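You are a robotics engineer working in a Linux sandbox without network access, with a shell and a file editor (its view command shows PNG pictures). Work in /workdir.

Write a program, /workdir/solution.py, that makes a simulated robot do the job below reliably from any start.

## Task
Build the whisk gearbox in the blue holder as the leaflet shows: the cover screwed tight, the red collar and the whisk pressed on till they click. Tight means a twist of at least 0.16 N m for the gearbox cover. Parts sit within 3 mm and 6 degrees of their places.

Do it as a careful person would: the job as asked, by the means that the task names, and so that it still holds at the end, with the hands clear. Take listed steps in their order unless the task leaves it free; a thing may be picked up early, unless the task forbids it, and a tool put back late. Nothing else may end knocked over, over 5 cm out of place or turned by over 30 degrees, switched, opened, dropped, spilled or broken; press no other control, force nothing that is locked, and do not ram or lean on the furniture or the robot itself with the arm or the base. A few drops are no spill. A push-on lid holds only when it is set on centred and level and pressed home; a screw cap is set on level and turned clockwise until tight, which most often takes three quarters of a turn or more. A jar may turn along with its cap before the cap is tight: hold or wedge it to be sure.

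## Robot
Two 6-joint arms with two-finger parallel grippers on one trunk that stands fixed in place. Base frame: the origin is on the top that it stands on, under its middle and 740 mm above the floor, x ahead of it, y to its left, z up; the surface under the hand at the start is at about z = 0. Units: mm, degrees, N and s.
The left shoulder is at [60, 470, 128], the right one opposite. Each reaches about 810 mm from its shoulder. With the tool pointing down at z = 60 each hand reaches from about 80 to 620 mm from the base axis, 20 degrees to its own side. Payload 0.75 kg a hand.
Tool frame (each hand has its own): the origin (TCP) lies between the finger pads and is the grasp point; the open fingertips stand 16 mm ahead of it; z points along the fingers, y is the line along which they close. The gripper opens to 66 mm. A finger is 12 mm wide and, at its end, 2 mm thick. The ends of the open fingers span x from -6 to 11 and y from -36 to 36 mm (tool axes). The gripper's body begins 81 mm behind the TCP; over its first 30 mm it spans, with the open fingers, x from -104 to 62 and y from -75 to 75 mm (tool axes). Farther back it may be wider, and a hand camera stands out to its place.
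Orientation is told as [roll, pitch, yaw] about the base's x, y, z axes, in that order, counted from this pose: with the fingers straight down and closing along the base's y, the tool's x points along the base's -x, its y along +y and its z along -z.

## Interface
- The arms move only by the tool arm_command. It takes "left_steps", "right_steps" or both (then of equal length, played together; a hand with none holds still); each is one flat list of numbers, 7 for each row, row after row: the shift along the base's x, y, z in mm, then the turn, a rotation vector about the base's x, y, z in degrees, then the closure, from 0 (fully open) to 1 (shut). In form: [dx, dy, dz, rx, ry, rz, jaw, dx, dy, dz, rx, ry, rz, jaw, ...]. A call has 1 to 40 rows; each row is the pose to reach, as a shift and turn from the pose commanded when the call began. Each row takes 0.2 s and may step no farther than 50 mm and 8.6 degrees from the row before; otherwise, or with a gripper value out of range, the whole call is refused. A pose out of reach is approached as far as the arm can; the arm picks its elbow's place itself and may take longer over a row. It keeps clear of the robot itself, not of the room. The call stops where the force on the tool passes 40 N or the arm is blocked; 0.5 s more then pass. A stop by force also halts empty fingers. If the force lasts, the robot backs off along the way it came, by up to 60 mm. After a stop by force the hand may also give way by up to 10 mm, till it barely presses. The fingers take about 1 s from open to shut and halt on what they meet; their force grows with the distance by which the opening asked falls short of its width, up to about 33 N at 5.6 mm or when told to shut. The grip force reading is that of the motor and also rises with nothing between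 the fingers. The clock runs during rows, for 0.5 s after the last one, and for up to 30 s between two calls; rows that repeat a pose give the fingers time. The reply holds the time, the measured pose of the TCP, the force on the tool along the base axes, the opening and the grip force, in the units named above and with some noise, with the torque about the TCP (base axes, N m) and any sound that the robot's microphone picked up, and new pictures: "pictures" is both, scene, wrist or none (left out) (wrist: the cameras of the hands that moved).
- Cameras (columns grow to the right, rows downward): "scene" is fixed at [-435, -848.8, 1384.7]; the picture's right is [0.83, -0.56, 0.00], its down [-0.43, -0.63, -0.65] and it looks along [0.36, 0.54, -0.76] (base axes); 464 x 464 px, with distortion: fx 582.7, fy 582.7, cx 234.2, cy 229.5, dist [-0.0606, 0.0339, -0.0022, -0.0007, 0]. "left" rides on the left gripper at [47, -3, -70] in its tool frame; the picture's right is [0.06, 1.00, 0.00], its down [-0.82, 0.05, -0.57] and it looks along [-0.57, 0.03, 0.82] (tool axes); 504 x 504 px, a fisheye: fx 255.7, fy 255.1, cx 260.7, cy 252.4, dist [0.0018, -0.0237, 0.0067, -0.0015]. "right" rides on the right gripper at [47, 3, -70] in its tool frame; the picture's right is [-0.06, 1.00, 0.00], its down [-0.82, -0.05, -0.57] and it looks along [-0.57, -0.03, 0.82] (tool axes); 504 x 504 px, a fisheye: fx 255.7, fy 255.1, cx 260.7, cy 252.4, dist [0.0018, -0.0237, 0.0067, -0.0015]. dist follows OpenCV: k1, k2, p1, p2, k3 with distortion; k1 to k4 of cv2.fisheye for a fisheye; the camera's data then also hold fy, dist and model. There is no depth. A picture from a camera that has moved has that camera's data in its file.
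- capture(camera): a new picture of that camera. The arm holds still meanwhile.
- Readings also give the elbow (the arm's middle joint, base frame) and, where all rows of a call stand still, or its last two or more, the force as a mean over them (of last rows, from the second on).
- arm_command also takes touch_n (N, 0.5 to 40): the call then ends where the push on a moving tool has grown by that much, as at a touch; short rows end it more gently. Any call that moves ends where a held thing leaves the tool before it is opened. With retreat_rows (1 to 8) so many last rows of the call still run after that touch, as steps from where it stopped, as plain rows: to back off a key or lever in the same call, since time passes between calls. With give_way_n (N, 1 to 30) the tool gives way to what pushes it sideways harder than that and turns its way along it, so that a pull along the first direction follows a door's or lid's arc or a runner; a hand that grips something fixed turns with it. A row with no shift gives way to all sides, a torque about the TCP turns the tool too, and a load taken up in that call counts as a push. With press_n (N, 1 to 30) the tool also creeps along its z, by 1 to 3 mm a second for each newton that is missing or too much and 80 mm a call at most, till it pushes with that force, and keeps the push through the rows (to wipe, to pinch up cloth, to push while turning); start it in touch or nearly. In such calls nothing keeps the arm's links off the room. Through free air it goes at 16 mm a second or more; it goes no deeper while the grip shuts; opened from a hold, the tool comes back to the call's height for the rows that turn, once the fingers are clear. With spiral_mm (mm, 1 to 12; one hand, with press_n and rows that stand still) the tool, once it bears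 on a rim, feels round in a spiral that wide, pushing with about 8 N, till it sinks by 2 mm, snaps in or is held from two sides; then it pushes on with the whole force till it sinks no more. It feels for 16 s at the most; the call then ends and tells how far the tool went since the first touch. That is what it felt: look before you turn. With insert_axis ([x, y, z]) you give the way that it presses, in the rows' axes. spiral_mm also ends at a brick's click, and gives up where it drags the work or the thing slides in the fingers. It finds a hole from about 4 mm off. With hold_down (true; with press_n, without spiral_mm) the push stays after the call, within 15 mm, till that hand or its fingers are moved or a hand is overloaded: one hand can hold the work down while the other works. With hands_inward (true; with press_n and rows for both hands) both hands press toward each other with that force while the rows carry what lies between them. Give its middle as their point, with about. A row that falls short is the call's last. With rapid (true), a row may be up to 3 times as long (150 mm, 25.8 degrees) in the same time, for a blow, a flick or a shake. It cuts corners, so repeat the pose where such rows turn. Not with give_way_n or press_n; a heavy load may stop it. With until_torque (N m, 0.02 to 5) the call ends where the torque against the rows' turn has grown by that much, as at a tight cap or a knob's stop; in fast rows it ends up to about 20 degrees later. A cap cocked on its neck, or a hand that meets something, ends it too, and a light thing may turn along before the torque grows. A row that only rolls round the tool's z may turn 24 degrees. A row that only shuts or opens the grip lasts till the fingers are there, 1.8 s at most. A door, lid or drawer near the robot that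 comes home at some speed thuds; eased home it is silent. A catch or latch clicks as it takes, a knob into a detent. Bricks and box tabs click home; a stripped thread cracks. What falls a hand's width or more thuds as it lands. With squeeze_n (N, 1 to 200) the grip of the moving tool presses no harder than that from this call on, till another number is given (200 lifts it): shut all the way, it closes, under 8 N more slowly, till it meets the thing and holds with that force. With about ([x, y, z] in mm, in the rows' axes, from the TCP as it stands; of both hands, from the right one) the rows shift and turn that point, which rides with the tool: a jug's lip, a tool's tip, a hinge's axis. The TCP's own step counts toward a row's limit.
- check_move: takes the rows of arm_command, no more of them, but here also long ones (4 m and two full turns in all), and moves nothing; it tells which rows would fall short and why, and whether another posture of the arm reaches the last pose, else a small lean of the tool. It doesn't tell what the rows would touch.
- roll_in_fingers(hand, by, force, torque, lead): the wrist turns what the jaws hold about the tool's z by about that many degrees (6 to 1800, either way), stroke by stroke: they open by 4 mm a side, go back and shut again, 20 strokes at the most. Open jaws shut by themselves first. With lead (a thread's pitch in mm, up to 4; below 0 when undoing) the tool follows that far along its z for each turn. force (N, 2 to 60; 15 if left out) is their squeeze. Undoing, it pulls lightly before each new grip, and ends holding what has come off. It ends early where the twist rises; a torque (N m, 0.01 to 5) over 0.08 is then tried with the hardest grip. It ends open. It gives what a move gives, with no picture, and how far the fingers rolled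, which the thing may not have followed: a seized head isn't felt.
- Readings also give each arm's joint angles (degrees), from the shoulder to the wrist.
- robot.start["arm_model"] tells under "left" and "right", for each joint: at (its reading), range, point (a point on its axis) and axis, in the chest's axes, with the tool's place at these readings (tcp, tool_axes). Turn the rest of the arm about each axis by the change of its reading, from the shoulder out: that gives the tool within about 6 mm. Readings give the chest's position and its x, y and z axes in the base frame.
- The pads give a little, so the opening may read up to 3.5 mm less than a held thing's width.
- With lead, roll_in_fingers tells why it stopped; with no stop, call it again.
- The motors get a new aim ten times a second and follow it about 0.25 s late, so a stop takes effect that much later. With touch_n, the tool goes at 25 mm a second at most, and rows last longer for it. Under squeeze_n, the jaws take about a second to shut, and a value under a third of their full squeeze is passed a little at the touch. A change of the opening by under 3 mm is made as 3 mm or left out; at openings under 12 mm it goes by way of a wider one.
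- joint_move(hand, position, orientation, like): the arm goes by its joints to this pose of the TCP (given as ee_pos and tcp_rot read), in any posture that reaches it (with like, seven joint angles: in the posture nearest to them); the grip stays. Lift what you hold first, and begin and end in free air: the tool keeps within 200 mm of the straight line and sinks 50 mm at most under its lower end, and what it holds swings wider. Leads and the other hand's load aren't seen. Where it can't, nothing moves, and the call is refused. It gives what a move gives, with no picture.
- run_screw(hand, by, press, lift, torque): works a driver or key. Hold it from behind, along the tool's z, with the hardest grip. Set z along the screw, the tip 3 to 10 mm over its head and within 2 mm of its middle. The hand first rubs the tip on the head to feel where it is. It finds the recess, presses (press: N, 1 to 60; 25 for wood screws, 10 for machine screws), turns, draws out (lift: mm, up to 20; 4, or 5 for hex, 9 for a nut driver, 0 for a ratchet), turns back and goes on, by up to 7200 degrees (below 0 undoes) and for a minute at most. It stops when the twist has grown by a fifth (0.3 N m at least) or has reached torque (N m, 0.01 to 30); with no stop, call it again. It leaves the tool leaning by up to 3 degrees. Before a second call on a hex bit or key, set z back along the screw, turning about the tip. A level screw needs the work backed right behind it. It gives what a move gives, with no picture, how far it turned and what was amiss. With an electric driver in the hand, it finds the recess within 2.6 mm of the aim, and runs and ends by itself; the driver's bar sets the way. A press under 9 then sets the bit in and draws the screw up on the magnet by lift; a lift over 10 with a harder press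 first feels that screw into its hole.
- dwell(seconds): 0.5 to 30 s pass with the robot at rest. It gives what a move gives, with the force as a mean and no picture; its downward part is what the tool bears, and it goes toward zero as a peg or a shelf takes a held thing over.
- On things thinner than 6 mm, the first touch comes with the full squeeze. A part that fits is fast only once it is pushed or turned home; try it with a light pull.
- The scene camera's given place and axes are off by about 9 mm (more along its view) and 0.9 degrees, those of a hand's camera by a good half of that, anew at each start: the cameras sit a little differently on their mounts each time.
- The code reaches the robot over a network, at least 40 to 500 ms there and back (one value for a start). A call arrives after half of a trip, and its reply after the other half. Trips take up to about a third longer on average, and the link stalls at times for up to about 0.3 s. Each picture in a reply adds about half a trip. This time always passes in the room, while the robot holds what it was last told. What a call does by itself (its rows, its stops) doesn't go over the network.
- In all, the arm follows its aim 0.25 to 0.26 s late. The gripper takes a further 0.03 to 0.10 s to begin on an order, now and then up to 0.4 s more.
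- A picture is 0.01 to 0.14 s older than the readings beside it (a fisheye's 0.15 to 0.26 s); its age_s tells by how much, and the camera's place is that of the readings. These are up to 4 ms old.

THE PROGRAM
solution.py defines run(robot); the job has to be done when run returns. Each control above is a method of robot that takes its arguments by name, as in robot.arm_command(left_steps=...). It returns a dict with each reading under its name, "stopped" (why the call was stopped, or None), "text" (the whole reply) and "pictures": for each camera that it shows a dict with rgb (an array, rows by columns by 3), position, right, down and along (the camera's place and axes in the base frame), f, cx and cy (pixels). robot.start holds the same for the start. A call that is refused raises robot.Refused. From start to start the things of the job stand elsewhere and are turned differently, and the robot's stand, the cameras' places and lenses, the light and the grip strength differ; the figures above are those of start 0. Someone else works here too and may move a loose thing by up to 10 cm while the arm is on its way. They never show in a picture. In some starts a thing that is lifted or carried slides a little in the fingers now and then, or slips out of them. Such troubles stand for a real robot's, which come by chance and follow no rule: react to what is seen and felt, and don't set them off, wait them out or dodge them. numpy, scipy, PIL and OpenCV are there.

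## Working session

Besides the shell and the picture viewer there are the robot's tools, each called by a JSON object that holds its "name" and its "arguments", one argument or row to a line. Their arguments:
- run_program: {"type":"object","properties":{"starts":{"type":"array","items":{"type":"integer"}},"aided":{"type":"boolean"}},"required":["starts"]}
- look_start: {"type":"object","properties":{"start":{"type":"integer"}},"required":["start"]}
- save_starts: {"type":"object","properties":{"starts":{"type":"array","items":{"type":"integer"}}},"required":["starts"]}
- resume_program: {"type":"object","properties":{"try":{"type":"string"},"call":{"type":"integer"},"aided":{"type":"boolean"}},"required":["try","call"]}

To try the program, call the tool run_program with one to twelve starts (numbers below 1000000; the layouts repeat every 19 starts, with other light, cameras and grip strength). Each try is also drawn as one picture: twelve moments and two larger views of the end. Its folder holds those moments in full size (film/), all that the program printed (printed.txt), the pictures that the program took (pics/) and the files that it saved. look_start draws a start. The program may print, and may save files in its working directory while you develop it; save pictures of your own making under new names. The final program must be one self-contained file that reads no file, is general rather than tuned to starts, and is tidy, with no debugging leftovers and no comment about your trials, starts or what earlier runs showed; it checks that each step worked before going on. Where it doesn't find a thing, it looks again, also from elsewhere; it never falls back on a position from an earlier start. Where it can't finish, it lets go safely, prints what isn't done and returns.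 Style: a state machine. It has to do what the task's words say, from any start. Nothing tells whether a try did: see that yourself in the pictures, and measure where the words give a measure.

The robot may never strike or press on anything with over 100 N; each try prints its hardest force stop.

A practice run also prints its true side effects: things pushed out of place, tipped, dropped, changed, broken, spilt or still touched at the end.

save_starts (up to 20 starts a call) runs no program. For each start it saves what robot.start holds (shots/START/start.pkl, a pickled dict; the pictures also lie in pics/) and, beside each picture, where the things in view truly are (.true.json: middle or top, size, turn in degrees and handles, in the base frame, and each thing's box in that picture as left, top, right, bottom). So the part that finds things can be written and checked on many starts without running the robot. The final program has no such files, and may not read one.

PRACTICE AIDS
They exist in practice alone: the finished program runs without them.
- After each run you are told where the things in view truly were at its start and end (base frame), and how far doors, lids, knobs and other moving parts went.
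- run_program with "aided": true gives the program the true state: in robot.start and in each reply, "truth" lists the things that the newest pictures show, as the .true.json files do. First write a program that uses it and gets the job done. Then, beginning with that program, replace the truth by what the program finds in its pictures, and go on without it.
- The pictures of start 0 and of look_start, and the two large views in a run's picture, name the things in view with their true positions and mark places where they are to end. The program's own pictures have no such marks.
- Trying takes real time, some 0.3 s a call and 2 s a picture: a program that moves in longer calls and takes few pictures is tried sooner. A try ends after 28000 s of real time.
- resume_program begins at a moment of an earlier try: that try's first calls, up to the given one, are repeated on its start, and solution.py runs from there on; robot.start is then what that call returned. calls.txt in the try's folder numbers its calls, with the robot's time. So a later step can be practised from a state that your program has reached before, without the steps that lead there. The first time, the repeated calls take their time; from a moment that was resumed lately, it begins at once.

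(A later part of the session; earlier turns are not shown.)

```bash
cd /workdir; cat src/45_map.py src/50_parts.py src/55_kit.py
```

```text
# ---------------------------------------------------------------- the bench from above

def ramp(values, low, high):
    return np.clip((values - low) / (high - low), 0, 1)


def grain(rgb):
    """The products of an image's slopes down and across, scaled to reach 1 on any clear edge."""
    down, across = (cv2.Sobel(np.log(rgb + 30), cv2.CV_32F, k, 1 - k) for k in (0, 1))
    products = np.stack([dot(down, down), dot(down, across), dot(across, across)], -1)
    return products / (products[..., :1] + products[..., 2:] + 0.3)


def grain_weights(tangents):
    """Weights for grain that reward an edge along these tangents, given down and across, and punish one athwart."""
    down, across = np.moveaxis(unit(tangents), -1, 0)
    return np.stack([across ** 2 - down ** 2 / 2, -3 * down * across, down ** 2 - across ** 2 / 2], -1)


class Map:
    """Views laid onto a level plane; each cell comes from the view that shows it best."""

    def __init__(self, views, height, cell):
        self.cell, self.grain = cell, None
        self.points = np.stack(np.meshgrid(np.arange(-120, 600, cell), np.arange(-560, 560, cell), [height],
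                                           indexing='ij'), -1)[:, :, 0]
        self.rgb, self.sharpness = np.zeros(self.points.shape, np.float32), np.zeros(self.points.shape[:2])
        for view in views:
            pixels = view.project(self.points)
            sharpness = view.is_clear(pixels) * (view.pose.p[2] - height) / length(self.points - view.pose.p) ** 2
            better = sharpness > np.maximum(self.sharpness, 1 / 1400)
            self.rgb[better], self.sharpness[better] = view.colours(pixels)[better], sharpness[better]
        self.seen = (self.sharpness > 0).astype(np.float32)
        shade, bare = tint(self.rgb), ramp(greenness(self.rgb), 0.15, 0.6)
        blue = ramp(shade[..., 2] - shade[..., 0], 0.25, 0.45) * (1 - bare)
        self.kinds = {'bare': bare, 'taken': 1 - bare, 'blue': blue, 'dark': ramp(self.rgb.max(-1), 135, 105),
                      'pale': ramp(self.rgb.min(-1), 80, 120) * (1 - bare - blue)}

    def offsets(self, half):
        """The offsets of the cells in a square about its middle."""
        steps = np.arange(-(half // self.cell), half // self.cell + 1) * self.cell
        return np.stack(np.meshgrid(steps, steps, [0.0], indexing='ij'), -1)[:, :, 0]

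    def mean(self, image, region, least=0.8):
        """The image's mean over the region about each cell; the unseen counts as 0 where less than least is seen."""
        kernel = (region / region.sum()).astype(np.float32)
        total, seen = (cv2.filter2D((layer * self.seen).astype(np.float32), -1, kernel, borderType=cv2.BORDER_CONSTANT)
                       for layer in (image, 1.0))
        return total / np.maximum(seen, least)

    def along(self, edges):
        """How much of these edges shows, either way round, about each cell."""
        if self.grain is None:
            self.grain = grain(self.rgb) * cv2.erode(self.seen, np.ones((5, 5)))[..., None]
        cells = np.round(edges.points[:, :2] / self.cell).astype(int)
        half = np.abs(cells).max()
        kernel = np.zeros((2 * half + 1, 2 * half + 1, 3), np.float32)
        np.add.at(kernel, tuple((cells + half).T), grain_weights(edges.tangents[:, :2]) / len(edges))
        return sum(cv2.filter2D(self.grain[..., k], -1, kernel[..., k], borderType=cv2.BORDER_CONSTANT) for k in range(3))

    def peaks(self, score, count, apart):
        """The cells with the highest scores, each at least so far from a higher one."""
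        score, cells = score.copy(), []
        for _ in range(count):
            cells.append(np.unravel_index(score.argmax(), score.shape))
            cv2.circle(score, tuple(map(int, cells[-1][::-1])), int(apart / self.cell), -1, -1)
        return [self.points[cell] for cell in cells]

    def match(self, looks, yaws, least=0.8):
        """Where something that looks like this stands, and how well it agrees."""
        offsets, scores = self.offsets(1.2 * max(length(box[1:3]) for box in looks)), []
        for yaw in yaws:
            local, painted = offsets @ turn(yaw * Z), np.full(offsets.shape[:2], -1)
            for index, (_, half_x, half_y, *shift) in enumerate(looks):
                painted[(np.abs(local[..., 0] - sum(shift)) < half_x) & (np.abs(local[..., 1]) < half_y)] = index
            shares = [self.mean(self.kinds[box[0]], painted == index, least) for index, box in enumerate(looks) if box[0]]
            scores.append(np.prod(np.maximum(shares, 0), 0) ** (1 / len(shares)))
        turned, row, column = np.unravel_index(np.argmax(scores), np.shape(scores))
        return Pose(self.points[row, column], turn(yaws[turned] * Z)).at_height(0), scores[turned][row, column]
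# ---------------------------------------------------------------- parts

def silhouette(eye, centre, radius, low, high, colour, count=12):
    """The two sides of an upright cylinder, as seen from the eye."""
    spread = np.arccos(min(1.0, radius / length((eye - centre)[:2]))) / RAD
    feet = {side: centre + radius * towards(heading(eye - centre) + side * spread) for side in (1, -1)}
    return Edges.join(*(Edges.line(*(foot + np.outer([low, high][::side], Z)), colour, count, 1) for side, foot in feet.items()))


def pin_outlines(eye, pins):
    """The outlines of the deck's pins, as seen from the eye."""
    outlines = []
    for pin in pins:
        foot, cap = Edges.circle(1.9, 16, ANY, 12, pin), Edges.circle(1.7, 25, ANY, 12, pin)
        outlines += [foot[foot.wall_seen(eye) > 0], cap[cap.wall_seen(eye) < 0.1]]
        outlines += [silhouette(eye, pin, 1.9, 15.5, 25, ANY, 6)] if length((eye - pin)[:2]) > 15 else []
    return Edges.join(*outlines)


def by_pins(view, pose, span):
    """The deck's pose, turned by up to span degrees so that its x points to a pin."""
    eye, angles = pose.inverse()(view.pose.p), np.arange(-span, span, 1.0)
    scores = [view.contrast(pin_outlines(eye, Holder.PINS @ turn(angle * Z).T).placed(pose), np.zeros((1, 3)))[0] for angle in angles]
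    return spun(pose, angles[np.convolve(scores, np.hanning(9), 'same').argmax()])


class Shape:
    """A round part that stands with its foot at z = 0.

    drums: radius and top of its stacked cylinders; face: inner and outer radius, height and shade of its main face;
    rings: circles that show all round; rims: circles that show only where the wall below them is hidden;
    feet: the same, where the wall above them shows; rough: circles too ragged to measure by;
    walls: radius, bottom, top and colour of sides that show against the bench; pins: where pins stand on it.
    """

    def __init__(self, drums, face, rings=(), rims=(), feet=(), rough=(), walls=(), pins=(), blur=0.6):
        self.drums, self.face, self.walls, self.pins, self.blur = drums, face, walls, pins, blur
        self.rings, self.rims, self.feet, self.rough = ([Edges.circle(*circle) for circle in group]
                                                        for group in (rings, rims, feet, rough))
        self.radius, self.height = max(radius for radius, _ in drums), drums[-1][1]

    def groups(self, pose, eye, rough):
        """The edges that show from the eye, feature by feature."""
        eye = pose.inverse()(eye)
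        groups = self.rings + [rim[rim.wall_seen(eye) < 0.03] for rim in self.rims]
        groups += [foot[foot.wall_seen(eye) > 0.03] for foot in self.feet] + (self.rough if rough else [])
        groups += [pin_outlines(eye, self.pins)] if len(self.pins) else []
        for radius, low, high, colour in self.walls:
            groups += [silhouette(eye, np.zeros(3), radius, low, high, colour)] * bool(length(eye[:2]) > 2 * radius)
        for radius, top in self.drums:
            groups = [edges[(length(edges.points[:, :2]) < radius + 0.5)
                            | ~behind_cylinder(edges.points, eye, np.zeros(3), radius + 1, top)] for edges in groups]
        return [edges.placed(pose) for edges in groups if len(edges)]

    def hull(self, pose):
        feet = [0.0] + [top for _, top in self.drums]
        return pose(np.vstack([Edges.circle(radius + 1, z, ANY, 16).points
                               for (radius, top), foot in zip(self.drums, feet) for z in (foot, top)]))

    def obstacles(self, pose):
        return [Obstacle(pose, pose.p[2] + top, radius=radius) for radius, top in self.drums]

    def resting(self, place, direction, heights):
        """The pose in which it rests at the place; heights gives what lies below."""
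        return Pose(place, turn(direction * Z)).at_height(heights(place))

    def likeness(self, rgb):
        """How like the main face these colours are, from 0 to 1."""
        red, green, blue = np.moveaxis(np.log(rgb + 8), -1, 0)
        shade = np.array(self.face[3])
        spread = 0.13 + 0.3 * length(shade[:2])
        return np.exp(-0.5 * (((red - green - shade[0]) ** 2 + (blue - green - shade[1]) ** 2) / spread ** 2
                              + ((green - shade[2]) / 0.45) ** 2))

    def candidates(self, views, heights, obstacles):
        """Poses in which the part may stand, going by its main face alone."""
        inner, outer, height, _ = self.face
        above = Map(views, height + 3, 1.5 if outer < 20 else 2.5)
        radius = length(above.offsets(outer))
        score = above.mean(self.likeness(above.rgb), (radius >= inner) & (radius <= outer - 0.6))
        score *= above.along(Edges.circle(outer, 0, ANY))
        poses = [self.resting(place, 0, heights) for place in above.peaks(score, 24, outer)]
        return [pose for pose in poses if clearances(self.hull(pose + 4 * Z), obstacles).min() > -4.5][:8]

    def colouring(self, view, pose):
        """How well the main face's colour shows at this pose, from 0 to 1."""
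        inner, outer, height, _ = self.face
        pixels = view.project(pose(Edges.circle((inner + outer) / 2, height, ANY, 24).points))
        return np.sort(self.likeness(view.colours(pixels[None])[0]) * view.is_clear(pixels))[8:].mean()

    def presence(self, view, pose):
        """How well the part's edges and colour show at this pose, from 0 to 1."""
        shares = [view.contrast(edges, np.zeros((1, 3)))[0] for edges in self.groups(pose, view.pose.p, True)]
        return float(np.sqrt(self.colouring(view, pose)) * np.prod(np.maximum(shares, 0.02)) ** (1 / len(shares)))

    def refit(self, view, pose, heights, span):
        """The pose within about span of this one in which the part rests in the view."""
        return self.locate(view, pose, (span, span, 0.1))[0]

    def locate(self, view, pose, spans, frame=None):
        """Finds the part near the pose; gives its pose and the share of its edges that fit.

        spans: how far it may be shifted along the frame's axes and, if there are six, turned about them.
        It is searched for along the first two, and then measured along all.
        """
        frame = frame or Pose(pose.p)
        grids = np.meshgrid(*(0.5 * np.arange(-int(2 * span), int(2 * span) + 1) for span in spans[:2]))
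        offsets = np.stack([grid.ravel() for grid in grids], 1) @ frame.R.T[:2]
        scores = sum(view.contrast(edges, offsets) for edges in self.groups(pose, view.pose.p, True))
        offset = offsets[(scores - 1e-4 * length(offsets)).argmax()]
        pose, frame, view = pose + offset, frame + offset, view.blurred(self.blur)
        local, stiffness, change = frame.inverse() @ pose, np.diag(np.minimum(spans, 3.0) ** -2), np.zeros(6)
        for reach in (4, 3, 2, 2):
            edges = view.visible(Edges.join(*self.groups(pose, view.pose.p, False)))
            if len(edges) < 10:
                return pose, 0.0
            distance, slope, found = view.match(edges, reach, 4)
            slope = np.c_[slope @ frame.R, np.cross(edges.points - frame.p, slope) @ frame.R * RAD][:, :len(spans)]
            weight = edge_weights(distance, found, reach)
            change[:len(spans)] += np.linalg.solve(stiffness + slope.T @ (slope * weight[:, None]),
                                                   slope.T @ (weight * distance) - stiffness @ change[:len(spans)])
            pose = frame @ Pose(change[:3], turn(change[3:])) @ local
        return pose, float((found & (np.abs(distance) < 0.8)).mean())


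class Rod(Shape):
    """A slim round part that may lie on its side; its z runs from its tip.

    PROFILE: places along it and its radii there; BALANCE: the place where its weight acts;
    SIDES: radius, start, end, colour and number of points of the stretches whose sides show;
    STEPS: radius, place, colour and number of points of their ends; SLACK: how far a rough fit may be off along it.
    """

    PROFILE = BALANCE = SIDES = STEPS = SLACK = None

    def radii(self, along):
        return np.interp(along, *self.PROFILE)

    def hull(self, pose):
        return pose(np.vstack([Edges.circle(radius + 1, z, ANY, 8).points for z, radius in self.PROFILE.T]))

    def obstacles(self, pose):
        along = np.arange(0, self.height - 3, 6.0)
        return [Obstacle(Pose(point), point[2] + radius, radius=radius + 1)
                for point, radius in zip(pose(np.outer(along, Z)), self.radii(along + 3))]

    def resting(self, place, direction, heights):
        """The pose in which it lies with its balance point over the place."""
        along = np.arange(0.5, self.height, 1.0)
        under = heights(place * (1 - Z) + np.outer(along - self.BALANCE, towards(direction))) + np.minimum(self.radii(along), 20.7)
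        rises = np.arange(-14, 14.1, 0.25)
        balance = (under - np.outer(np.sin(rises * RAD), along - self.BALANCE)).max(1)
        axes = turn(direction * Z) @ turn((90 - rises[balance.argmin()]) * Y)
        return Pose([place[0], place[1], balance.min()], axes) + -self.BALANCE * axes[:, 2]

    def groups(self, pose, eye, rough):
        eye = pose.inverse()(eye)
        groups = [silhouette(eye, np.zeros(3), *side) for side in self.SIDES]
        for radius, z, colour, count in self.STEPS:
            angles = heading(eye) + np.linspace(-55, 55, count)
            groups.append(Edges(radius * towards(angles) + z * Z, towards(angles + 90), colour))
        return [edges.placed(pose) for edges in groups]

    def climb(self, views, pose, heights, step):
        """The lying pose near this one in which it shows best."""
        def rate(guess):
            return sum(self.presence(view, self.resting(guess, guess[2], heights)) for view in views)

        best, swing = np.r_[pose(self.BALANCE * Z)[:2], heading(pose.R[:, 2])], 140 / self.height * Z
        score = rate(best)
        while step > 0.4:
            along, across = towards([best[2], best[2] + 90])
            ways = np.array([2 * along, across, swing - 0.8 * across, swing + 0.5 * across])
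            guesses = best + step * np.vstack([ways, -ways])
            scores = [rate(guess) for guess in guesses]
            if max(scores) > score + 1e-3:
                best, score = guesses[np.argmax(scores)], max(scores)
            else:
                step /= 2
        return self.resting(best, best[2], heights)

    def refit(self, view, pose, heights, span):
        if is_upright(pose):
            return self.locate(view, pose, (span / 2, span / 2, 0.5))[0]
        pose = self.climb([view], pose, heights, span / 4)
        frame = Pose(pose(0.3 * self.height * Z), pose.R @ turn(-90 * Y))
        return self.locate(view, pose, (self.SLACK, 2, 1, 0.01, 1, 2), frame)[0]


class FallenPinion(Rod):
    """The pinion on its side: a brass head on a steel shaft."""

    PROFILE, BALANCE, SLACK = np.array([[0, 9, 9, 18], [2.3, 2.3, 6.3, 6.3]]), 12.0, 2
    SIDES = ((2.2, 0, 8.5, ANY, 6), (6.1, 9, 18, RED, 6))
    STEPS = ((1.5, 0, ANY, 3), (6.0, 9, RED, 8), (6.0, 18, -RED, 8))

    def __init__(self):
        super().__init__([(2.5, 9), (6.3, 18)], (0, 7, 13.5, (0.2, -0.55, 5.1)))

    def candidates(self, views, heights, obstacles):
        """Poses in which it may lie, going by its colour and then by its edges."""
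        above, poses = Map(views, 8, 1.5), []
        brass = above.mean(self.likeness(above.rgb), length(above.offsets(5)) < 5)
        for place in above.peaks(brass, 5, 12):
            view = min(views, key=lambda view: length(place - view.pose.p) / (0.1 + view.is_clear(view.project(place))))
            guesses = [self.resting(place - 1.5 * towards(direction), direction, heights) for direction in range(0, 360, 15)]
            fits = [self.locate(view, guess, (3, 3, 0.1))[0] for guess in guesses]
            poses.append(max(fits, key=functools.partial(self.presence, view)))
        return poses

    def colouring(self, view, pose):
        head, shaft = (view.colours(view.project(pose(np.outer(np.arange(*span), Z)))[None]) for span in ((11, 17), (1, 6)))
        return self.likeness(head).mean() * (1 - np.maximum(greenness(shaft), self.likeness(shaft)).mean())


class Whisk(Rod):
    """The whisk, from the tip of the shank to the top of the balloon."""

    PROFILE = np.array([[0, 11, 11, 16, 16, 55, 55, 75, 95, 105, 114, 123, 131, 137, 139],
                        [2.4, 2.4, 5.0, 5.0, 6.85, 6.85, 4, 9.5, 17.5, 20.5, 21.5, 19.5, 14.5, 7, 1]])
    BALANCE, SLACK = 65.0, 18
    SIDES = ((2.4, 1, 11, ANY, 8), (5.0, 11, 16, ANY, 4), (6.85, 17, 48, ANY, 14))
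    STEPS = ((1.9, 0, ANY, 5), (5.0, 11, ANY, 9), (6.4, 16, ANY, 11), (4.2, 55, ANY, 7))

    def __init__(self):
        super().__init__([(6.85, 55), (21.5, 139)], None)
        along = np.arange(60, 136, 4.0)
        wires = np.array([self.radii(along)[:, None] * towards(angle) + along[:, None] * Z for angle in range(0, 360, 36)])
        self.wires = Edges(wires.reshape(-1, 3), unit(np.gradient(wires, axis=1)).reshape(-1, 3), ANY)

    def candidates(self, views, heights, obstacles):
        """Poses in which it may lie, going by the run of its wires."""
        above, directions = Map(views, 20, 2.0), np.arange(0, 360, 8)
        for obstacle in obstacles:
            above.seen *= obstacle.distances(above.points * [1, 1, 0]) > 4
        wires = self.wires[self.wires.points[:, 0] > -1]
        scores = np.array([above.along(wires.placed(self.resting(np.zeros(3), direction, lambda points: 0)))
                           for direction in directions])
        poses = []
        for place in above.peaks(scores.max(0), 4, 25):
            direction = directions[scores[:, (above.points == place).all(-1)].argmax()]
            poses += [self.resting(place, direction, heights), self.resting(place + 80 * towards(direction), direction + 180, heights)]
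        return poses

    def presence(self, view, pose):
        """How well the wires and the handle show at this pose, from 0 to 1."""
        if not hasattr(view, 'grain'):
            view.grain = view.showing(cv2.GaussianBlur(grain(view.smooth), (0, 0), 1.2))
        shares = []
        for edges in (self.wires.placed(pose), Edges.join(*self.groups(pose, view.pose.p, True)[:3])):
            pixels = view.project(edges.points)
            clear = view.is_clear(pixels)
            tangents = (view.project(edges.points + 0.05 * edges.tangents) - pixels)[:, ::-1]
            shares.append(dot(view.grain.colours(pixels[None])[0], grain_weights(tangents)) @ clear / max(clear.sum(), 0.6 * len(clear)))
        axis = view.project(pose(np.outer(np.arange(2, 55, 3), Z)))
        return 0.6 * shares[0] + 0.4 * shares[1] - 0.3 * greenness(view.colours(axis[None])).mean()
LEANS = {lean: (lean / (10 if lean > 0 else 13)) ** 2 for lean in (0, 12, -12, 24, -24, 38, -38)}


class Part:
    """What is known beforehand of one kind of part.

    shape: how it looks standing loose; fallen: how it looks on its side, if it can fall;
    seated: the features to measure it by in the build, if others go onto it;
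    width, grip: where the fingertips take it, as its width there and the height above its foot;
    meet, seat, release: the height of its foot where it first meets the build, where it is home and where it is let go;
    leans: the angles between its axis and the fingers at which it can be held, each with its cost;
    depth: how far the fingertips pass the grip.
    """

    def __init__(self, name, shape, width, grip, meet, seat, release=None, leans=LEANS, depth=0, fallen=None, seated=None):
        self.name, self.shape, self.fallen, self.width, self.grip = name, shape, fallen, width, grip
        self.meet, self.seat, self.release, self.leans, self.depth = meet, seat, release or seat, leans, depth
        self.seated = Shape(shape.drums, shape.face, **seated) if seated else shape

    def held(self, lean):
        """Its pose in the tool frame when it is held at this lean."""
        axes = tool_axes(0, -lean).T
        grip = max(self.grip, 2.5 + 5 * np.sin(abs(lean) * RAD))
        return Pose(FINGERTIP - self.depth * Z - grip * axes[:, 2], axes)


PINION = Part('brass pinion', Shape(
    [(2.5, 9), (6.3, 18)], (0, 5.7, 18, (0.2, -0.55, 5.1)),
    rings=[(5.7, 18, RED + BRIGHT)], blur=1.8), 12, 13, 36, 27, release=32,
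    leans={**LEANS, -45: 12, -52: 14, -68: 30, -84: 30, 80: 30, 64: 30}, fallen=FallenPinion())
WHITE_PLANET = Part('white planet gear', Shape(
    [(7.6, 9)], (2.8, 6.8, 9, (0, 0.03, 5.5)),
    rings=[(2.05, 9, -BRIGHT, 24)], rough=[(6.9, 9, BRIGHT + RED)]), 13, 2.5, 46, 36)
BELL = Part('yellow bell gear', Shape(
    [(22.5, 12), (6.3, 26)], (9, 22.5, 12, (0.1, -0.6, 5.35)),
    rims=[(22.5, 12, -BLUE, 72)]), 45, 5.5, 46, 36)
DECK = Part('pin deck', Shape(
    [(25.6, 16)], (9, 25.6, 16, (0, 0.04, 5.2)),
    rings=[(6.8, 16, -BRIGHT, 36)], rims=[(25.6, 16, ANY, 72)]), 51, 7, 52, 36,
    seated=dict(rims=[(25.6, 16, ANY, 72)], pins=Holder.PINS))
BLACK_PLANET = Part('black planet gear', Shape(
    [(7.6, 9)], (2.8, 6.8, 9, (-0.08, 0.15, 4.25)),
    rims=[(6.9, 9, -BRIGHT)], feet=[(6.9, 0, -BRIGHT)], blur=1.8), 13, 2.5, 62, 52)
SPINDLE = Part('spindle gear', Shape(
    [(22.5, 12), (4.9, 40)], (9, 22.5, 12, (0, 0.04, 5.45)),
    rings=[(3.0, 40, -BRIGHT, 24)], rims=[(22.5, 12, ANY, 72)], walls=[(4.9, 14, 38, -BRIGHT)]), 45, 4.5, 62, 53,
    seated=dict(rings=[(21.95, 12, BRIGHT, 90)], feet=[(4.9, 12, -BRIGHT, 36)]))
BUSH = Part('brass bush', Shape(
    [(7.7, 9)], (5.2, 7.7, 9, (0.08, -0.38, 5.15)),
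    rings=[(7.7, 9, BRIGHT - BLUE), (5.2, 9, BLUE - BRIGHT, 32)]), 15, 2.5, 93, 65)
BEARING = Part('spindle bearing', Shape(
    [(11.7, 8)], (5.5, 11.2, 8, (-0.02, 0.05, 4.7)),
    rings=[(10.2, 8, -BRIGHT), (7.2, 8, BRIGHT, 36), (5.3, 8, -BRIGHT, 32)]), 23, 2.5, 93, 74)
COVER = Part('gearbox cover', Shape(
    [(28.5, 42), (23, 51), (15, 59), (10.5, 68)], (0, 28.5, 42, (0.02, 0.03, 4.1)),
    rings=[(5.2, 68, -3 * BRIGHT, 36)], rims=[(28.5, 42, -BRIGHT, 72)]), 57, 33, 52, 32)
COLLAR = Part('nose collar', Shape(
    [(14.6, 10.5)], (6.5, 14.6, 10.5, (0.95, 0.08, 4.5)),
    rings=[(5.8, 10.5, -RED, 36)], rims=[(14.6, 10.2, RED)], walls=[(14.6, 0, 8.5, RED)]), 29, 3, 94, 87)
WHISK = Part('wire whisk', Whisk(), 13.5, 28, 93, 87, leans={46: 3.0, 54: 0.5, 62: 0.0, 70: 0.5, 78: 2.0, 90: 10.0}, depth=4.5)

# The leaflet's steps: each part, and the pin that it goes on if it does not go on the axis.
STEPS = [(PINION, None), (WHITE_PLANET, 0), (WHITE_PLANET, 1), (WHITE_PLANET, 2), (BELL, None), (DECK, None),
         (BLACK_PLANET, 0), (BLACK_PLANET, 1), (BLACK_PLANET, 2), (SPINDLE, None), (BUSH, None), (BEARING, None),
         (COVER, None), (COLLAR, None), (WHISK, None)]
CARRIERS = {BLACK_PLANET: DECK, BUSH: SPINDLE, BEARING: SPINDLE, WHISK: COLLAR}
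HOMES = {COVER: 26, COLLAR: 86, WHISK: 81}
PRESS_OPENINGS = {COLLAR: 17, WHISK: 12}
PARTS = list(dict.fromkeys(part for part, _ in STEPS))
```

```bash
cd /workdir; cat src/60_bench.py
```

```text
class Thing:
    """A part and where it is."""

    def __init__(self, part, pose):
        self.part, self.pose = part, pose


class Built:
    """A part in the holder; local is its pose in the holder's frame, and fast tells that it needs no more work."""

    def __init__(self, part, holder, local):
        self.part, self.holder, self.local = part, holder, local
        self.fast = part not in HOMES

    @property
    def pose(self):
        return self.holder.pose @ self.local


class Bench:
    """What is known of the things on the bench."""

    def __init__(self):
        self.belief = Belief()
        self.holder = Holder(self.belief)
        self.block = Box(self.belief, 'whisk block', (22, 70), 18, 18, RED + BRIGHT,
                         [('bare', 44, 92), (None, 30, 80), ('pale', 17, 63)])
        self.boxes = [self.block] + [
            Box(self.belief, name, (110, 116), 17, 4, colour, [('bare', 140, 146), (None, 120, 126), (kind, 104, 110)])
            for name, kind, colour in (('blue tray', 'blue', BLUE), ('white tray', 'pale', RED + BRIGHT))]
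        self.robot = [Obstacle(Pose([-10, 0, 0]), 600, radius=55)]
        self.robot += [Obstacle(Pose([60, side * 470, 0]), top, radius=radius) for side in (1, -1)
                       for radius, top in ((105, 30), (85, 190))]
        self.leaflet = []
        self.loose, self.built, self.refuted = [], [], []
        self.surveyed = self.clicked = False

    def learn(self, view, afresh, load):
        """Calibrates the view's arm by the fixtures that show in it; afresh, they are sought all over it."""
        fixtures, sighted = [self.holder] + self.boxes, {}
        if afresh:
            above = Map([view], 18, 3.0)
            for fixture in fixtures:
                pose, score = above.match(fixture.looks, np.arange(-44, 45, 4))
                if score > 0.84:
                    sighted[fixture] = pose
        hints = {fixture: view.project(pose(fixture.rim.points)) for fixture, pose in sighted.items()}
        for box in self.boxes:
            self.belief.loosen(box.slot, [0.2, 0.2, 0.05])
        near = [fixture for fixture, pose in sighted.items() if length(pose.p - fixture.pose.p) < 70]
        view.eye.learn(view, [fixture for fixture in fixtures if fixture.known], {key: hints[key] for key in near}, load)
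        for fixture, pose in sighted.items():
            if fixture not in view.matched and (fixture in self.boxes or not fixture.known):
                before, known, matched = self.belief.saved(), fixture.known, view.matched
                fixture.put(pose)
                view.eye.learn(view, [fixture], {fixture: hints[fixture]}, load)
                if view.matched.get(fixture, (0, 0))[1] < 25:
                    self.belief.restore(before)
                    fixture.known = known
                view.matched.update(matched)

    def heights(self, points):
        """The height of what lies under these points, loose things left out."""
        heights = np.zeros(np.shape(points)[:-1])
        for fixture in self.boxes + [self.holder]:
            if fixture is self.holder:
                heights[(np.abs(fixture.pose.inverse()(points)[..., :2]) < fixture.PLATE).all(-1)] = fixture.PLATE_TOP
            heights[fixture.covers(points)] = fixture.top
            heights[fixture.covers(points, -6)] = fixture.floor
        return heights

    def obstacles(self, *but):
        """Everything known to stand on the bench, but for these things and fixtures."""
        obstacles = self.robot + self.leaflet
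        for fixture in [self.holder] + self.boxes:
            obstacles += fixture.obstacles() if fixture.known and fixture not in but else []
        for thing in self.loose + self.built:
            obstacles += thing.part.shape.obstacles(thing.pose) if thing not in but else []
            if thing.part is DECK and thing in self.built:
                obstacles += [Obstacle(Pose(pin), BLACK_PLANET.meet, radius=2) for pin in thing.pose(Holder.PINS)]
        return obstacles

    def find_leaflet(self, views):
        """The leaflet is what leans back behind a long straight foot."""
        above = Map(views, 0, 3.0)
        above.seen *= above.points[..., 0] > self.holder.pose.p[0] + 60
        pose, score = above.match([('bare', 8, 205, -14), ('taken', 25, 205, 28)], np.arange(-30, 31, 2), 0.3)
        self.leaflet = [Obstacle(pose + 100 * pose.R[:, 0], 270, (105, 225), lean=0.6)] if score > 0.6 else []

    def sightings(self, part, views):
        """Poses in which a part of this kind shows in the views, each with how well it shows."""
        shape, found = part.shape, []
        poses = shape.candidates(views, self.heights, self.obstacles(self.block) if part is WHISK else self.obstacles())
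        if part is WHISK and self.block.known:
            poses += [Pose(self.block.pose([0, y, 7])) for y in (-42.5, 42.5)]
        for pose in poses:
            hull = shape.hull(pose)
            showing = [view for view in views if view.is_clear(view.project(hull)).mean() > 0.7]
            blur = {view: length(pose.p - view.pose.p) ** 2 / view.pose.p[2] for view in showing}
            showing = [view for view in sorted(showing, key=blur.get)[:3] if blur[view] < 1.7 * min(blur.values())]
            if part is not WHISK:
                fits = [shape.locate(view, pose, (5, 5, 0.1))[0] for view in showing]
            else:
                fits = [pose if is_upright(pose) else shape.climb(showing[:2], pose, self.heights, 4)] * len(showing)
            scores = sorted(shape.presence(view, fit) for view, fit in zip(showing, fits))[-2:]
            if scores and not any(old.part is part and length(old.pose.p - fits[0].p) < 8 for old in self.refuted):
                like_screw = part is WHITE_PLANET and length(self.holder.pose(Holder.SCREWS) - fits[0].p).min() < 7
                found.append((np.mean(scores) * (0.4 if like_screw else 1), Thing(part, fits[0])))
        return found

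    def find(self, wanted, views):
        """Seeks those of the wanted parts in the views whose places are not known."""
        missing = list(wanted)
        for thing in self.loose:
            missing.remove(thing.part)
        for kinds in ([part for part in PARTS if part is not WHISK], [WHISK]):
            found = [pair for part in kinds if part in missing for pair in self.sightings(part, views)]
            for score, thing in sorted(found, key=lambda pair: -pair[0]):
                apart = thing.part is WHISK or all(
                    length((thing.pose.p - other.pose.p)[:2]) > thing.part.shape.radius + other.part.shape.radius - 4
                    for other in self.loose if other.part is not WHISK)
                if score > 0.3 and thing.part in missing and apart:
                    missing.remove(thing.part)
                    self.loose.append(thing)

    def survey(self, wanted, views):
        """Seeks the leaflet and all wanted parts anew, with the views placed as is now believed."""
        for view in views:
            view.eye.place(view)
        self.loose = []
        self.find_leaflet(views)
        self.find(wanted, views)

    def forget_absent(self, view):
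        """Forgets the loose things that would show well in the view but do not."""
        for thing in list(self.loose):
            shape = thing.part.shape
            if view.is_clear(view.project(shape.hull(thing.pose))).all() and length(thing.pose.p - view.pose.p) < 330:
                pose = thing.pose if thing.part is WHISK else shape.locate(view, thing.pose, (5, 5, 0.1))[0]
                if shape.presence(view, pose) < 0.12:
                    self.loose.remove(thing)

    def free_spots(self, thing):
        """The poses in which a thing that was taken up can be set down, each with its cost."""
        if thing.part is not WHISK:
            return [(0.0, spun(thing.pose, spin)) for spin in range(0, 360, 15)]
        shape, obstacles, spots = WHISK.shape, self.obstacles(), []
        for place in ([x, y, 0] for x in range(180, 440, 35) for y in range(-280, 281, 35)):
            for direction in range(0, 360, 30):
                room = clearances(place + np.outer(np.arange(-70, 80, 10), towards(direction)) + Z, obstacles).min()
                if room > 25:
                    spots.append((length(place - thing.pose.p) / 100 + (60 / room) ** 2, place, direction))
        return [(cost, shape.lying(np.array(place), direction, self.heights)) for cost, place, direction in sorted(spots)[:200]]

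    def measure_built(self, thing, view, span):
        """Measures where a built part sits, and tells how well it shows there."""
        later = self.built[self.built.index(thing) + 1:]
        shape, view = thing.part.shape.filled(), view.without(*(other.part.shape.hull(other.pose) for other in later))
        pose = shape.locate(view, thing.pose, (span, span, 1 if thing.part is COLLAR else 0.1))[0]
        if thing.part is DECK:
            pose = spun(pose, pin_heading(view, pose, 4 * span))
        thing.local = self.holder.pose.inverse() @ pose
        return shape.presence(view, pose)

    def add_built(self, part, pose):
        self.built.append(Built(part, self.holder, self.holder.pose.inverse() @ pose))
        aside = length(self.built[-1].local.p[:2])
        self.holder.built += [(aside + radius, part.seat + top) for radius, top in getattr(part.shape, 'drums', [])]
```

```bash
cd /workdir; cat src/70_build.py
```

```text
# ---------------------------------------------------------------- the state machine

SPINS = np.arange(-180, 180, 15)
DITHER = (0, -1, 1, -2, 2)
LOOKOUTS = [np.array([x, y, 0.0]) for x in (40, 220, 400) for y in range(-360, 361, 180)]
MOST_TROUBLES = 8
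COVER_SQUEEZE, COVER_TWIST = 20, 0.3


def back(tool, distance):
    """The tool's pose drawn back along the fingers."""
    return tool + -distance * tool.R[:, 2]


def crowding(points, obstacles):
    """The cost of coming so near to the obstacles and the bench."""
    room = np.r_[clearances(points, obstacles), points[:, 2].min()]
    return (60 / (room + 0.5) ** 2).sum() if room.min() > -0.3 else np.inf


class Build:
    """Each state does one thing, checks it and returns the next state, or raises Trouble."""

    def __init__(self, robot):
        self.robot, self.bench = robot, Bench()
        self.arms = [Arm(robot, side, self.bench) for side in ('left', 'right')]
        self.arm, self.thing, self.held = self.arms[0], None, None
        self.last_seen = LOOKOUTS[7]
        self.troubles, self.chance = 0, np.random.default_rng(0)

    def run(self):
        state = self.survey
        while state:
            try:
                state = state()
            except (Trouble, self.robot.Refused) as trouble:
                state = self.recover(trouble)

    @property
    def wanted(self):
        """The parts that are still to be set, in their order."""
        return [part for part, _ in STEPS[len(self.bench.built):]]

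    @property
    def part(self):
        return self.thing.part

    @property
    def carrier(self):
        """What the present part goes onto."""
        return next((thing for thing in self.bench.built if thing.part is CARRIERS.get(self.part)), self.bench.holder)

    def target(self, height):
        """The pose of the present part at this height over its place."""
        pin, frame = STEPS[len(self.bench.built)][1], self.carrier.pose
        return Pose(frame.p if pin is None else frame(Holder.PINS[pin]), frame.R).at_height(height)

    def next_step(self):
        built = self.bench.built
        if built and not built[-1].fast:
            return self.reach_cover if built[-1].part is COVER else self.reach_top
        return self.approach if self.wanted else self.finish

    # -------------------------------------------------------- getting about

    def take_turn(self, arm):
        """Makes this the working arm and sends the other home."""
        for other in self.arms:
            if other is not arm and length(other.tool.p - other.home.p) > 60:
                self.go_home(other)
        self.arm = arm

    def go_home(self, arm):
        self.arm = arm
        if not arm.travel(arm.home, self.bench.obstacles()):
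            raise Trouble('an arm finds no way home')

    def go_to_best(self, options):
        """Goes to the cheapest of the options (cost, arm, goal, onward poses, ...) that can be reached.

        After troubles, chance has a say, so that the same thing is not tried over and over.
        """
        options = sorted((option for option in options if option[0] < np.inf),
                         key=lambda option: option[0] + self.troubles * self.chance.random())
        for _ in range(30):
            if not options:
                break
            _, arm, goal, onward, *_ = options[0]
            self.take_turn(arm)
            if arm.travel(goal, self.bench.obstacles(), onward, look=True):
                return options[0]
            options = [option for option in options if option[1] is not arm or np.abs(goal.gap(option[2])).max() > 11]
        raise OutOfReach('no arm can get there')

    def view_of(self, place, distance, arms, twist=0.0):
        """Looks at the place from above and between the fingers."""
        obstacles, outline, options = self.bench.obstacles(), hand_outline(FULL_OPENING), []
        for arm in arms:
            arm.asked_opening = FULL_OPENING
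            sight = arm.eye.in_tool().p + distance * unit(Z - 0.4 * X)
            for axes, lean in ((tool_axes(yaw, -lean), lean) for yaw in SPINS[::2] for lean in (0, 15, 30)):
                pose = Pose(place - axes @ sight, axes)
                cost = arm.awkwardness(pose, 0, twist * arm.sign) + (lean / 15) ** 2 + (arm is not self.arm)
                options.append((cost + crowding(pose(outline) - 15 * Z, obstacles), arm, pose, []))
        return self.go_to_best(options)[1].look(afresh=True)

    # -------------------------------------------------------- finding

    def survey(self):
        """Looks over the bench, finds the fixtures and the parts, and calibrates both arms at the holder."""
        bench, views = self.bench, [arm.look(afresh=True) for arm in self.arms]
        for count, (x, y, pitch) in enumerate(((330, 220, 0), (200, 220, 20), (400, 130, 0), (260, 320, 10))):
            for self.arm in self.arms * (count < 2 or not bench.holder.known):
                if self.arm.travel(Pose([x, y * self.arm.sign, 230], tool_axes(0, pitch)), bench.robot, look=True):
                    views.append(self.arm.look(afresh=True))
        if not bench.holder.known:
            raise Trouble('the holder is not in sight')
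        bench.survey(self.wanted, views)
        for arm in self.arms:
            for distance, twist in ((250, -30), (165, 40)):
                views.append(self.view_of(bench.holder.pose([0, 0, 30]), distance, [arm], twist))
        bench.survey(self.wanted, views)
        bench.surveyed = True
        return self.approach

    def search(self):
        """Looks for the next part from one place after another, beginning where it was last seen."""
        bench, views = self.bench, []
        for place in [self.last_seen * (1 - Z)] + sorted(LOOKOUTS, key=lambda place: length(place - self.last_seen)):
            try:
                views.append(self.view_of(place, 250, self.arms))
            except OutOfReach:
                continue
            bench.forget_absent(views[-1])
            bench.find(self.wanted, views[-3:])
            if any(thing.part is self.wanted[0] for thing in bench.loose):
                return self.approach
        bench.refuted = []
        raise Trouble(f'the {self.wanted[0].name} is nowhere to be seen')

    def locate(self, view, span):
        """Measures where the loose thing is, and tells whether it shows there; if not, it is given up."""
        shape, thing = self.part.shape, self.thing
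        if self.part is not WHISK:
            pose = shape.locate(view, thing.pose, (span, span, 0.1))[0]
        elif is_upright(thing.pose):
            pose = shape.locate(view, thing.pose, (span / 2, span / 2, 0.5))[0]
        else:
            pose = shape.climb([view], thing.pose, self.bench.heights, span / 4)
            frame = Pose(pose(self.part.grip * Z), np.roll(pose.R, 1, 1)[:, [0, 2, 1]] * [1, 1, -1])
            pose, self.fit = shape.locate(view, pose, (18, 2, 1, 0.01, 1, 2), frame)
        if self.part is DECK:
            pose = spun(pose, pin_heading(view, pose, 60))
        self.presence = shape.presence(view, pose)
        self.last_seen = thing.pose.p
        if self.presence < 0.25:
            self.bench.loose.remove(thing)
            self.bench.refuted.append(thing)
            return False
        thing.pose = pose
        return True

    # -------------------------------------------------------- taking

    def placings(self, arm, held, spins):
        """The cost of each way of setting the part home, held like this and turned by each of the spins."""
        part, obstacles = self.part, self.bench.obstacles(self.thing)
        if part is not self.wanted[0]:
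            return np.zeros(1)
        outline, rise = hand_outline(part.width + 8), part.meet + 18 - part.release
        poses = [spun(self.target(part.release), spin) @ held.inverse() for spin in spins]
        return np.array([arm.awkwardness(pose, rise) + crowding(pose(outline), obstacles) for pose in poses])

    def grasps(self):
        """The ways to take the thing so that it can be set home, as options to go to."""
        part, obstacles, options = self.part, self.bench.obstacles(self.thing), []
        for arm in self.arms:
            arm.asked_opening = min(part.width + 18, FULL_OPENING)
            outline = hand_outline(arm.asked_opening)
            for lean, lean_cost in part.leans.items():
                held = part.held(lean)
                placings = self.placings(arm, held, SPINS[::8] + 60 if part is DECK else SPINS)
                if placings.min() == np.inf:
                    continue
                for spin in SPINS:
                    grasp = spun(self.thing.pose, spin) @ held.inverse()
                    cost = crowding(grasp(outline), obstacles) + (grasp.R[2, 1] / 0.1) ** 2
                    if cost < np.inf:
                        cost += arm.awkwardness(grasp, 50) + lean_cost
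                        cost += (self.placings(arm, spun(held, -spin), [0, 120, 240]) if part is DECK else placings).min()
                        hover = back(grasp, 45 if part is WHISK else max(28, part.shape.height - part.grip + 12))
                        options.append((cost, arm, hover, [grasp], spun(held, -spin)))
        return options

    def approach(self):
        """Takes a hand over the next part, or the whisk if that is in the way, and looks whether it is still there."""
        loose = sorted(self.bench.loose, key=lambda thing: length(thing.pose.p - self.bench.holder.pose.p))
        things = [thing for thing in loose if thing.part is self.wanted[0]]
        if not things:
            return self.search
        in_the_way = [thing for thing in loose if thing.part is WHISK and thing not in things
                      and clearances(things[0].pose.p[None], WHISK.shape.obstacles(thing.pose)).min() < 40]
        for self.thing in things + in_the_way:
            try:
                self.held = self.go_to_best(self.grasps())[-1]
            except OutOfReach:
                continue
            return self.grasp if self.locate(self.arm.look(), 12) else self.search
        self.last_seen = things[0].pose.p
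        self.bench.loose.remove(things[0])
        raise Trouble(f'no hand can take the {self.wanted[0].name}')

    def grasp(self):
        """Goes down round the part, shuts the fingers and measures how the part sits in them."""
        arm, part = self.arm, self.part
        turned = self.thing.pose @ self.held.inverse()
        arm.move(back(turned, 12), 5, look=True)
        if not self.locate(arm.look(), 4):
            return self.back_off
        if is_upright(self.thing.pose):
            self.held = Pose(self.held.p, turned.R.T @ self.thing.pose.R)
        self.bench.loose.remove(self.thing)
        arm.settle(self.thing.pose @ self.held.inverse(), (1.5, 2.5, 1.2))
        arm.set_opening(0, look=True)
        if not -3.5 < arm.opening - part.width < 2:
            raise Trouble(f'the fingers shut to {arm.opening:.0f} mm on the {part.name}')
        self.held = arm.tool.inverse() @ self.thing.pose
        arm.load = part.shape.hull(self.held)
        self.measure_hold(arm.look(), 0.1)
        return self.carry if part is self.wanted[0] else self.put_down

    def measure_hold(self, view, slack):
        """Measures where the part sits in the hand."""
        arm, shape = self.arm, self.part.shape
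        if arm.opening < self.part.width - 4:
            raise Trouble(f'the {self.part.name} has left the fingers')
        axis = unit(self.held.R[:, 2] * [1, 0, 1])
        axes, spans = np.array([np.cross(Y, axis), Y, axis]).T, (4, 0.2, slack)
        held = Pose(self.held.p * [1, 0, 1], turn_onto(self.held.R[:, 2], axis) @ self.held.R if self.part is DECK else axes)
        if self.part is WHISK:
            axes, spans = axes @ turn(-90 * Y), (6, 0.2, 0.05, 0.01, 0.1, 1)
        pose, self.fit = shape.locate(view, arm.tool @ held, spans, arm.tool @ Pose(FINGERTIP - self.part.depth * Z, axes))
        if self.part is DECK:
            pose = spun(pose, pin_heading(view, pose, 15))
        self.held = arm.tool.inverse() @ pose
        arm.load = shape.hull(self.held)

    def put_down(self):
        """Sets the held part down: where it was taken or, if it is the whisk, on a free spot near there."""
        arm, thing, obstacles = self.arm, self.thing, self.bench.obstacles()
        outline, options = hand_outline(thing.part.width + 18), []
        for cost, pose in self.bench.free_spots(thing):
            hand = pose @ self.held.inverse()
            options.append((cost + arm.awkwardness(hand, 50) + crowding(hand(outline) + Z, obstacles), arm, hand + 20 * Z, [hand], pose))
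        thing.pose = self.go_to_best(options)[-1]
        arm.look()
        arm.move(thing.pose @ self.held.inverse() + -Z, 2, contact=True)
        self.let_go(thing.part.width + 18, 35)
        self.bench.loose.append(thing)
        return self.next_step

    # -------------------------------------------------------- setting

    def hand_at(self, height):
        return spun(self.target(height) + self.nudge, self.spin) @ self.held.inverse()

    def miss(self):
        """How far the part's foot is from where it is meant to meet the build."""
        return (self.arm.tool @ self.held).p - self.target(self.part.meet).p - self.nudge

    def carry(self):
        """Takes the part over its place."""
        spins, options = [0, 120, 240] if self.part is DECK else SPINS, []
        self.landings, self.nudge, self.bench.clicked = 0, np.zeros(3), False
        for self.spin, cost in zip(spins, self.placings(self.arm, self.held, spins)):
            options.append((cost, self.arm, self.hand_at(self.part.meet + 18), [self.hand_at(self.part.release)], self.spin))
        self.spin = self.go_to_best(options)[-1]
        return self.aim

    def aim(self):
        """Comes down in ever shorter steps, correcting at each."""
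        view = self.arm.look()
        self.measure_hold(view, 0.3)
        if self.carrier is not self.bench.holder:
            self.bench.measure_built(self.carrier, view.without(view.tool(self.arm.load)), 2.5 if self.part is WHISK else 1.5)
        line_of_sight = unit((self.target(0).p - view.pose.p) * (1 - Z))
        self.nudge = line_of_sight * DITHER[self.landings] * (1.6 if self.part is WHISK else 0.7)
        for count in range(10):
            aside, above = length(self.miss()[:2]), self.miss()[2]
            if above < 5.5 and aside < 0.7 + 0.05 * count:
                return self.land
            above = max(0.45 * above, min(3.5, above - 0.6)) if above > 2 else 7
            self.arm.move(self.hand_at(self.part.meet + above), 3, look=count == 0)
            if count == 0:
                self.measure_hold(self.arm.look(), 0.3)
            if self.miss()[2] > above + 4:
                break
        return self.lift_again

    def land(self):
        """Lowers the part, and tells by the height it gets to whether it went on."""
        arm, part = self.arm, self.part
        lowest = part.release - (3 if part.release == part.seat else 0.5)
        for height in dict.fromkeys([max(lowest, part.meet - 10), lowest]):
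            arm.move(self.hand_at(height), 2, look=True, contact=True)
            arm.look()
            allowed = max(height + 3, part.release) + (4.5 if part in PRESS_OPENINGS else 2.5)
            if self.miss()[2] > min(-2.5, allowed - part.meet) or length(self.miss()[:2]) > 3:
                return self.lift_again
        return self.release

    def lift_again(self):
        """Lifts the part off the build, for another try at setting it."""
        self.arm.move(self.hand_at(self.part.meet + 14), 4, look=True)
        self.landings += 1
        if self.landings == len(DITHER):
            raise Trouble(f'the {self.part.name} does not go on')
        return self.aim

    def release(self):
        """Lets go, draws back and looks whether the part is in its place."""
        arm, part = self.arm, self.part
        self.bench.add_built(part, self.target(part.seat))
        self.let_go(part.width + (5 if part is PINION else 9), 45 if part is WHISK else max(30, part.shape.height - part.grip + 15))
        if part is not WHISK:
            self.presence = self.bench.measure_built(self.bench.built[-1], arm.look(), 3)
        self.troubles = 0
        return self.next_step

    def let_go(self, opening, distance):
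        arm = self.arm
        arm.move(arm.tool)
        arm.set_opening(opening)
        arm.load = None
        if arm.opening < arm.asked_opening - 3:
            raise Trouble('the fingers do not open')
        arm.move(back(arm.tool, distance), 5, look=True)

    # -------------------------------------------------------- fastening

    def reach_cover(self):
        """Takes a hand round the cover where it can turn it the farthest in one stroke."""
        obstacles, outline, options = self.bench.obstacles(*self.bench.built), hand_outline(FULL_OPENING), []
        axis = Pose(self.bench.holder.pose.p).at_height(COVER.seat - 3)
        for arm in self.arms:
            arm.asked_opening = FULL_OPENING
            for lean, lean_cost in COVER.leans.items():
                poses = 2 * [spun(axis, spin) @ COVER.held(lean).inverse() for spin in range(360, 0, -5)]
                costs = np.tile([arm.awkwardness(pose, 50) + crowding(pose(outline), obstacles) for pose in poses[:72]], 2)
                for most in (39, 20):
                    cost, first, count = min((costs[first:first + count].mean() + 200 / count, first, count)
                                             for first in range(72) for count in range(8, most, 3))
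                    options.append((cost + lean_cost, arm, back(poses[first], 50), poses[first:first + count]))
        self.stroke = self.go_to_best(options)[-1]
        self.arm.look()
        self.arm.move(self.stroke[0], 5)
        self.turned = self.stalls = 0
        return self.screw

    def screw(self):
        """Turns the cover by one stroke; it is tight once the twist has stopped two strokes running."""
        arm, cover = self.arm, self.bench.built[-1]
        arm.settle(self.stroke[0], (1.5, 1.5, 2.5))
        arm.set_opening(0, COVER_SQUEEZE)
        if abs(arm.opening - COVER.width) > 3:
            raise Trouble('the fingers miss the cover')
        arm.follow(self.stroke[1:], contact=True, push=3, until_torque=COVER_TWIST)
        reached = np.argmin([length(pose.gap(arm.tool)[3:]) for pose in self.stroke])
        self.turned += 5 * reached
        self.stalls = (self.stalls * (reached < 4) + 1) * bool(arm.reply['stopped'])
        self.report()
        if self.stalls == 2:
            self.let_go(FULL_OPENING, 50)
            cover.fast, cover.local = True, Pose([0, 0, HOMES[COVER]])
            return self.next_step
        if self.turned > 2000:
            raise Trouble('the cover does not get tight')
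        arm.set_opening(FULL_OPENING)
        arm.follow(self.stroke[reached::-1])
        return self.screw

    def report(self):
        pass

    def reach_top(self):
        """Takes the fingertips over the part that is to be pressed home."""
        thing, options = self.bench.built[-1], []
        opening, top = PRESS_OPENINGS[thing.part], thing.pose + thing.part.shape.height * Z
        obstacles, outline = self.bench.obstacles(*self.bench.built), hand_outline(opening)
        for arm in self.arms:
            arm.asked_opening = opening
            for lean, lean_cost in LEANS.items():
                tip = FINGERTIP if lean == 0 else FINGER_OUTLINE[1 if lean > 0 else 2] * [1, 0, 1]
                for spin in SPINS:
                    pose = spun(top, spin) @ Pose(tip, tool_axes(0, -lean).T).inverse()
                    cost = arm.awkwardness(pose, 20) + crowding(pose(outline), obstacles) + lean_cost + (arm is not self.arm)
                    options.append((cost, arm, pose + 14 * Z, [pose]))
        self.pressing = self.go_to_best(options)[3][0]
        self.arm.look()
        return self.press

    def press(self):
        """Pushes on the part's top, harder each time, till it clicks."""
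        arm, thing = self.arm, self.bench.built[-1]
        arm.settle(self.pressing + 5 * Z, (1, 1, 2))
        for push in range(12, 50, 6):
            arm.follow([self.pressing + -2 * Z] * 9, rest=2, contact=True, push=push)
            self.report()
            if self.bench.clicked or arm.reading('force')[2] > 33:
                break
        arm.move(self.pressing + 30 * Z, 5)
        if not self.bench.clicked:
            raise Trouble(f'the {thing.part.name} does not click')
        thing.fast, thing.local = True, thing.local.at_height(HOMES[thing.part])
        return self.next_step

    # -------------------------------------------------------- troubles, and the end

    def recover(self, trouble):
        """Counts the trouble against the present step, and gives up when there were too many."""
        print('Trouble:', trouble)
        self.troubles += 1
        return self.back_off if self.troubles <= MOST_TROUBLES else self.finish

    def holds(self):
        """Whether the part is in the fingers; if it has slipped out, it will be looked for below the hand."""
        if self.arm.load is not None and self.arm.opening < self.part.width - 4:
            self.arm.load, self.last_seen = None, self.arm.tool(FINGERTIP)
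        return self.arm.load is not None

    def back_off(self):
        """Gets the hand into free air, so that the step can begin afresh."""
        arm = self.arm
        arm.stand()
        if self.holds():
            return self.put_down
        self.let_go(max(arm.opening + 9, arm.asked_opening), 30)
        return self.next_step if self.bench.surveyed else self.survey

    def finish(self):
        """Sets down what is held, clears the hands and tells what is not done."""
        clearing = [self.put_down] * self.holds() + [self.back_off] * (self.troubles > MOST_TROUBLES)
        for action in clearing + [functools.partial(self.go_home, arm) for arm in self.arms]:
            try:
                action()
            except (Trouble, self.robot.Refused) as trouble:
                print('Trouble:', trouble)
        left = [f'fasten the {thing.part.name}' for thing in self.bench.built if not thing.fast]
        left += [f'set the {part.name}' for part in self.wanted]
        print('Not done: ' + ', '.join(left) if left else 'The gearbox is built.')


def run(robot):
    Build(robot).run()
```

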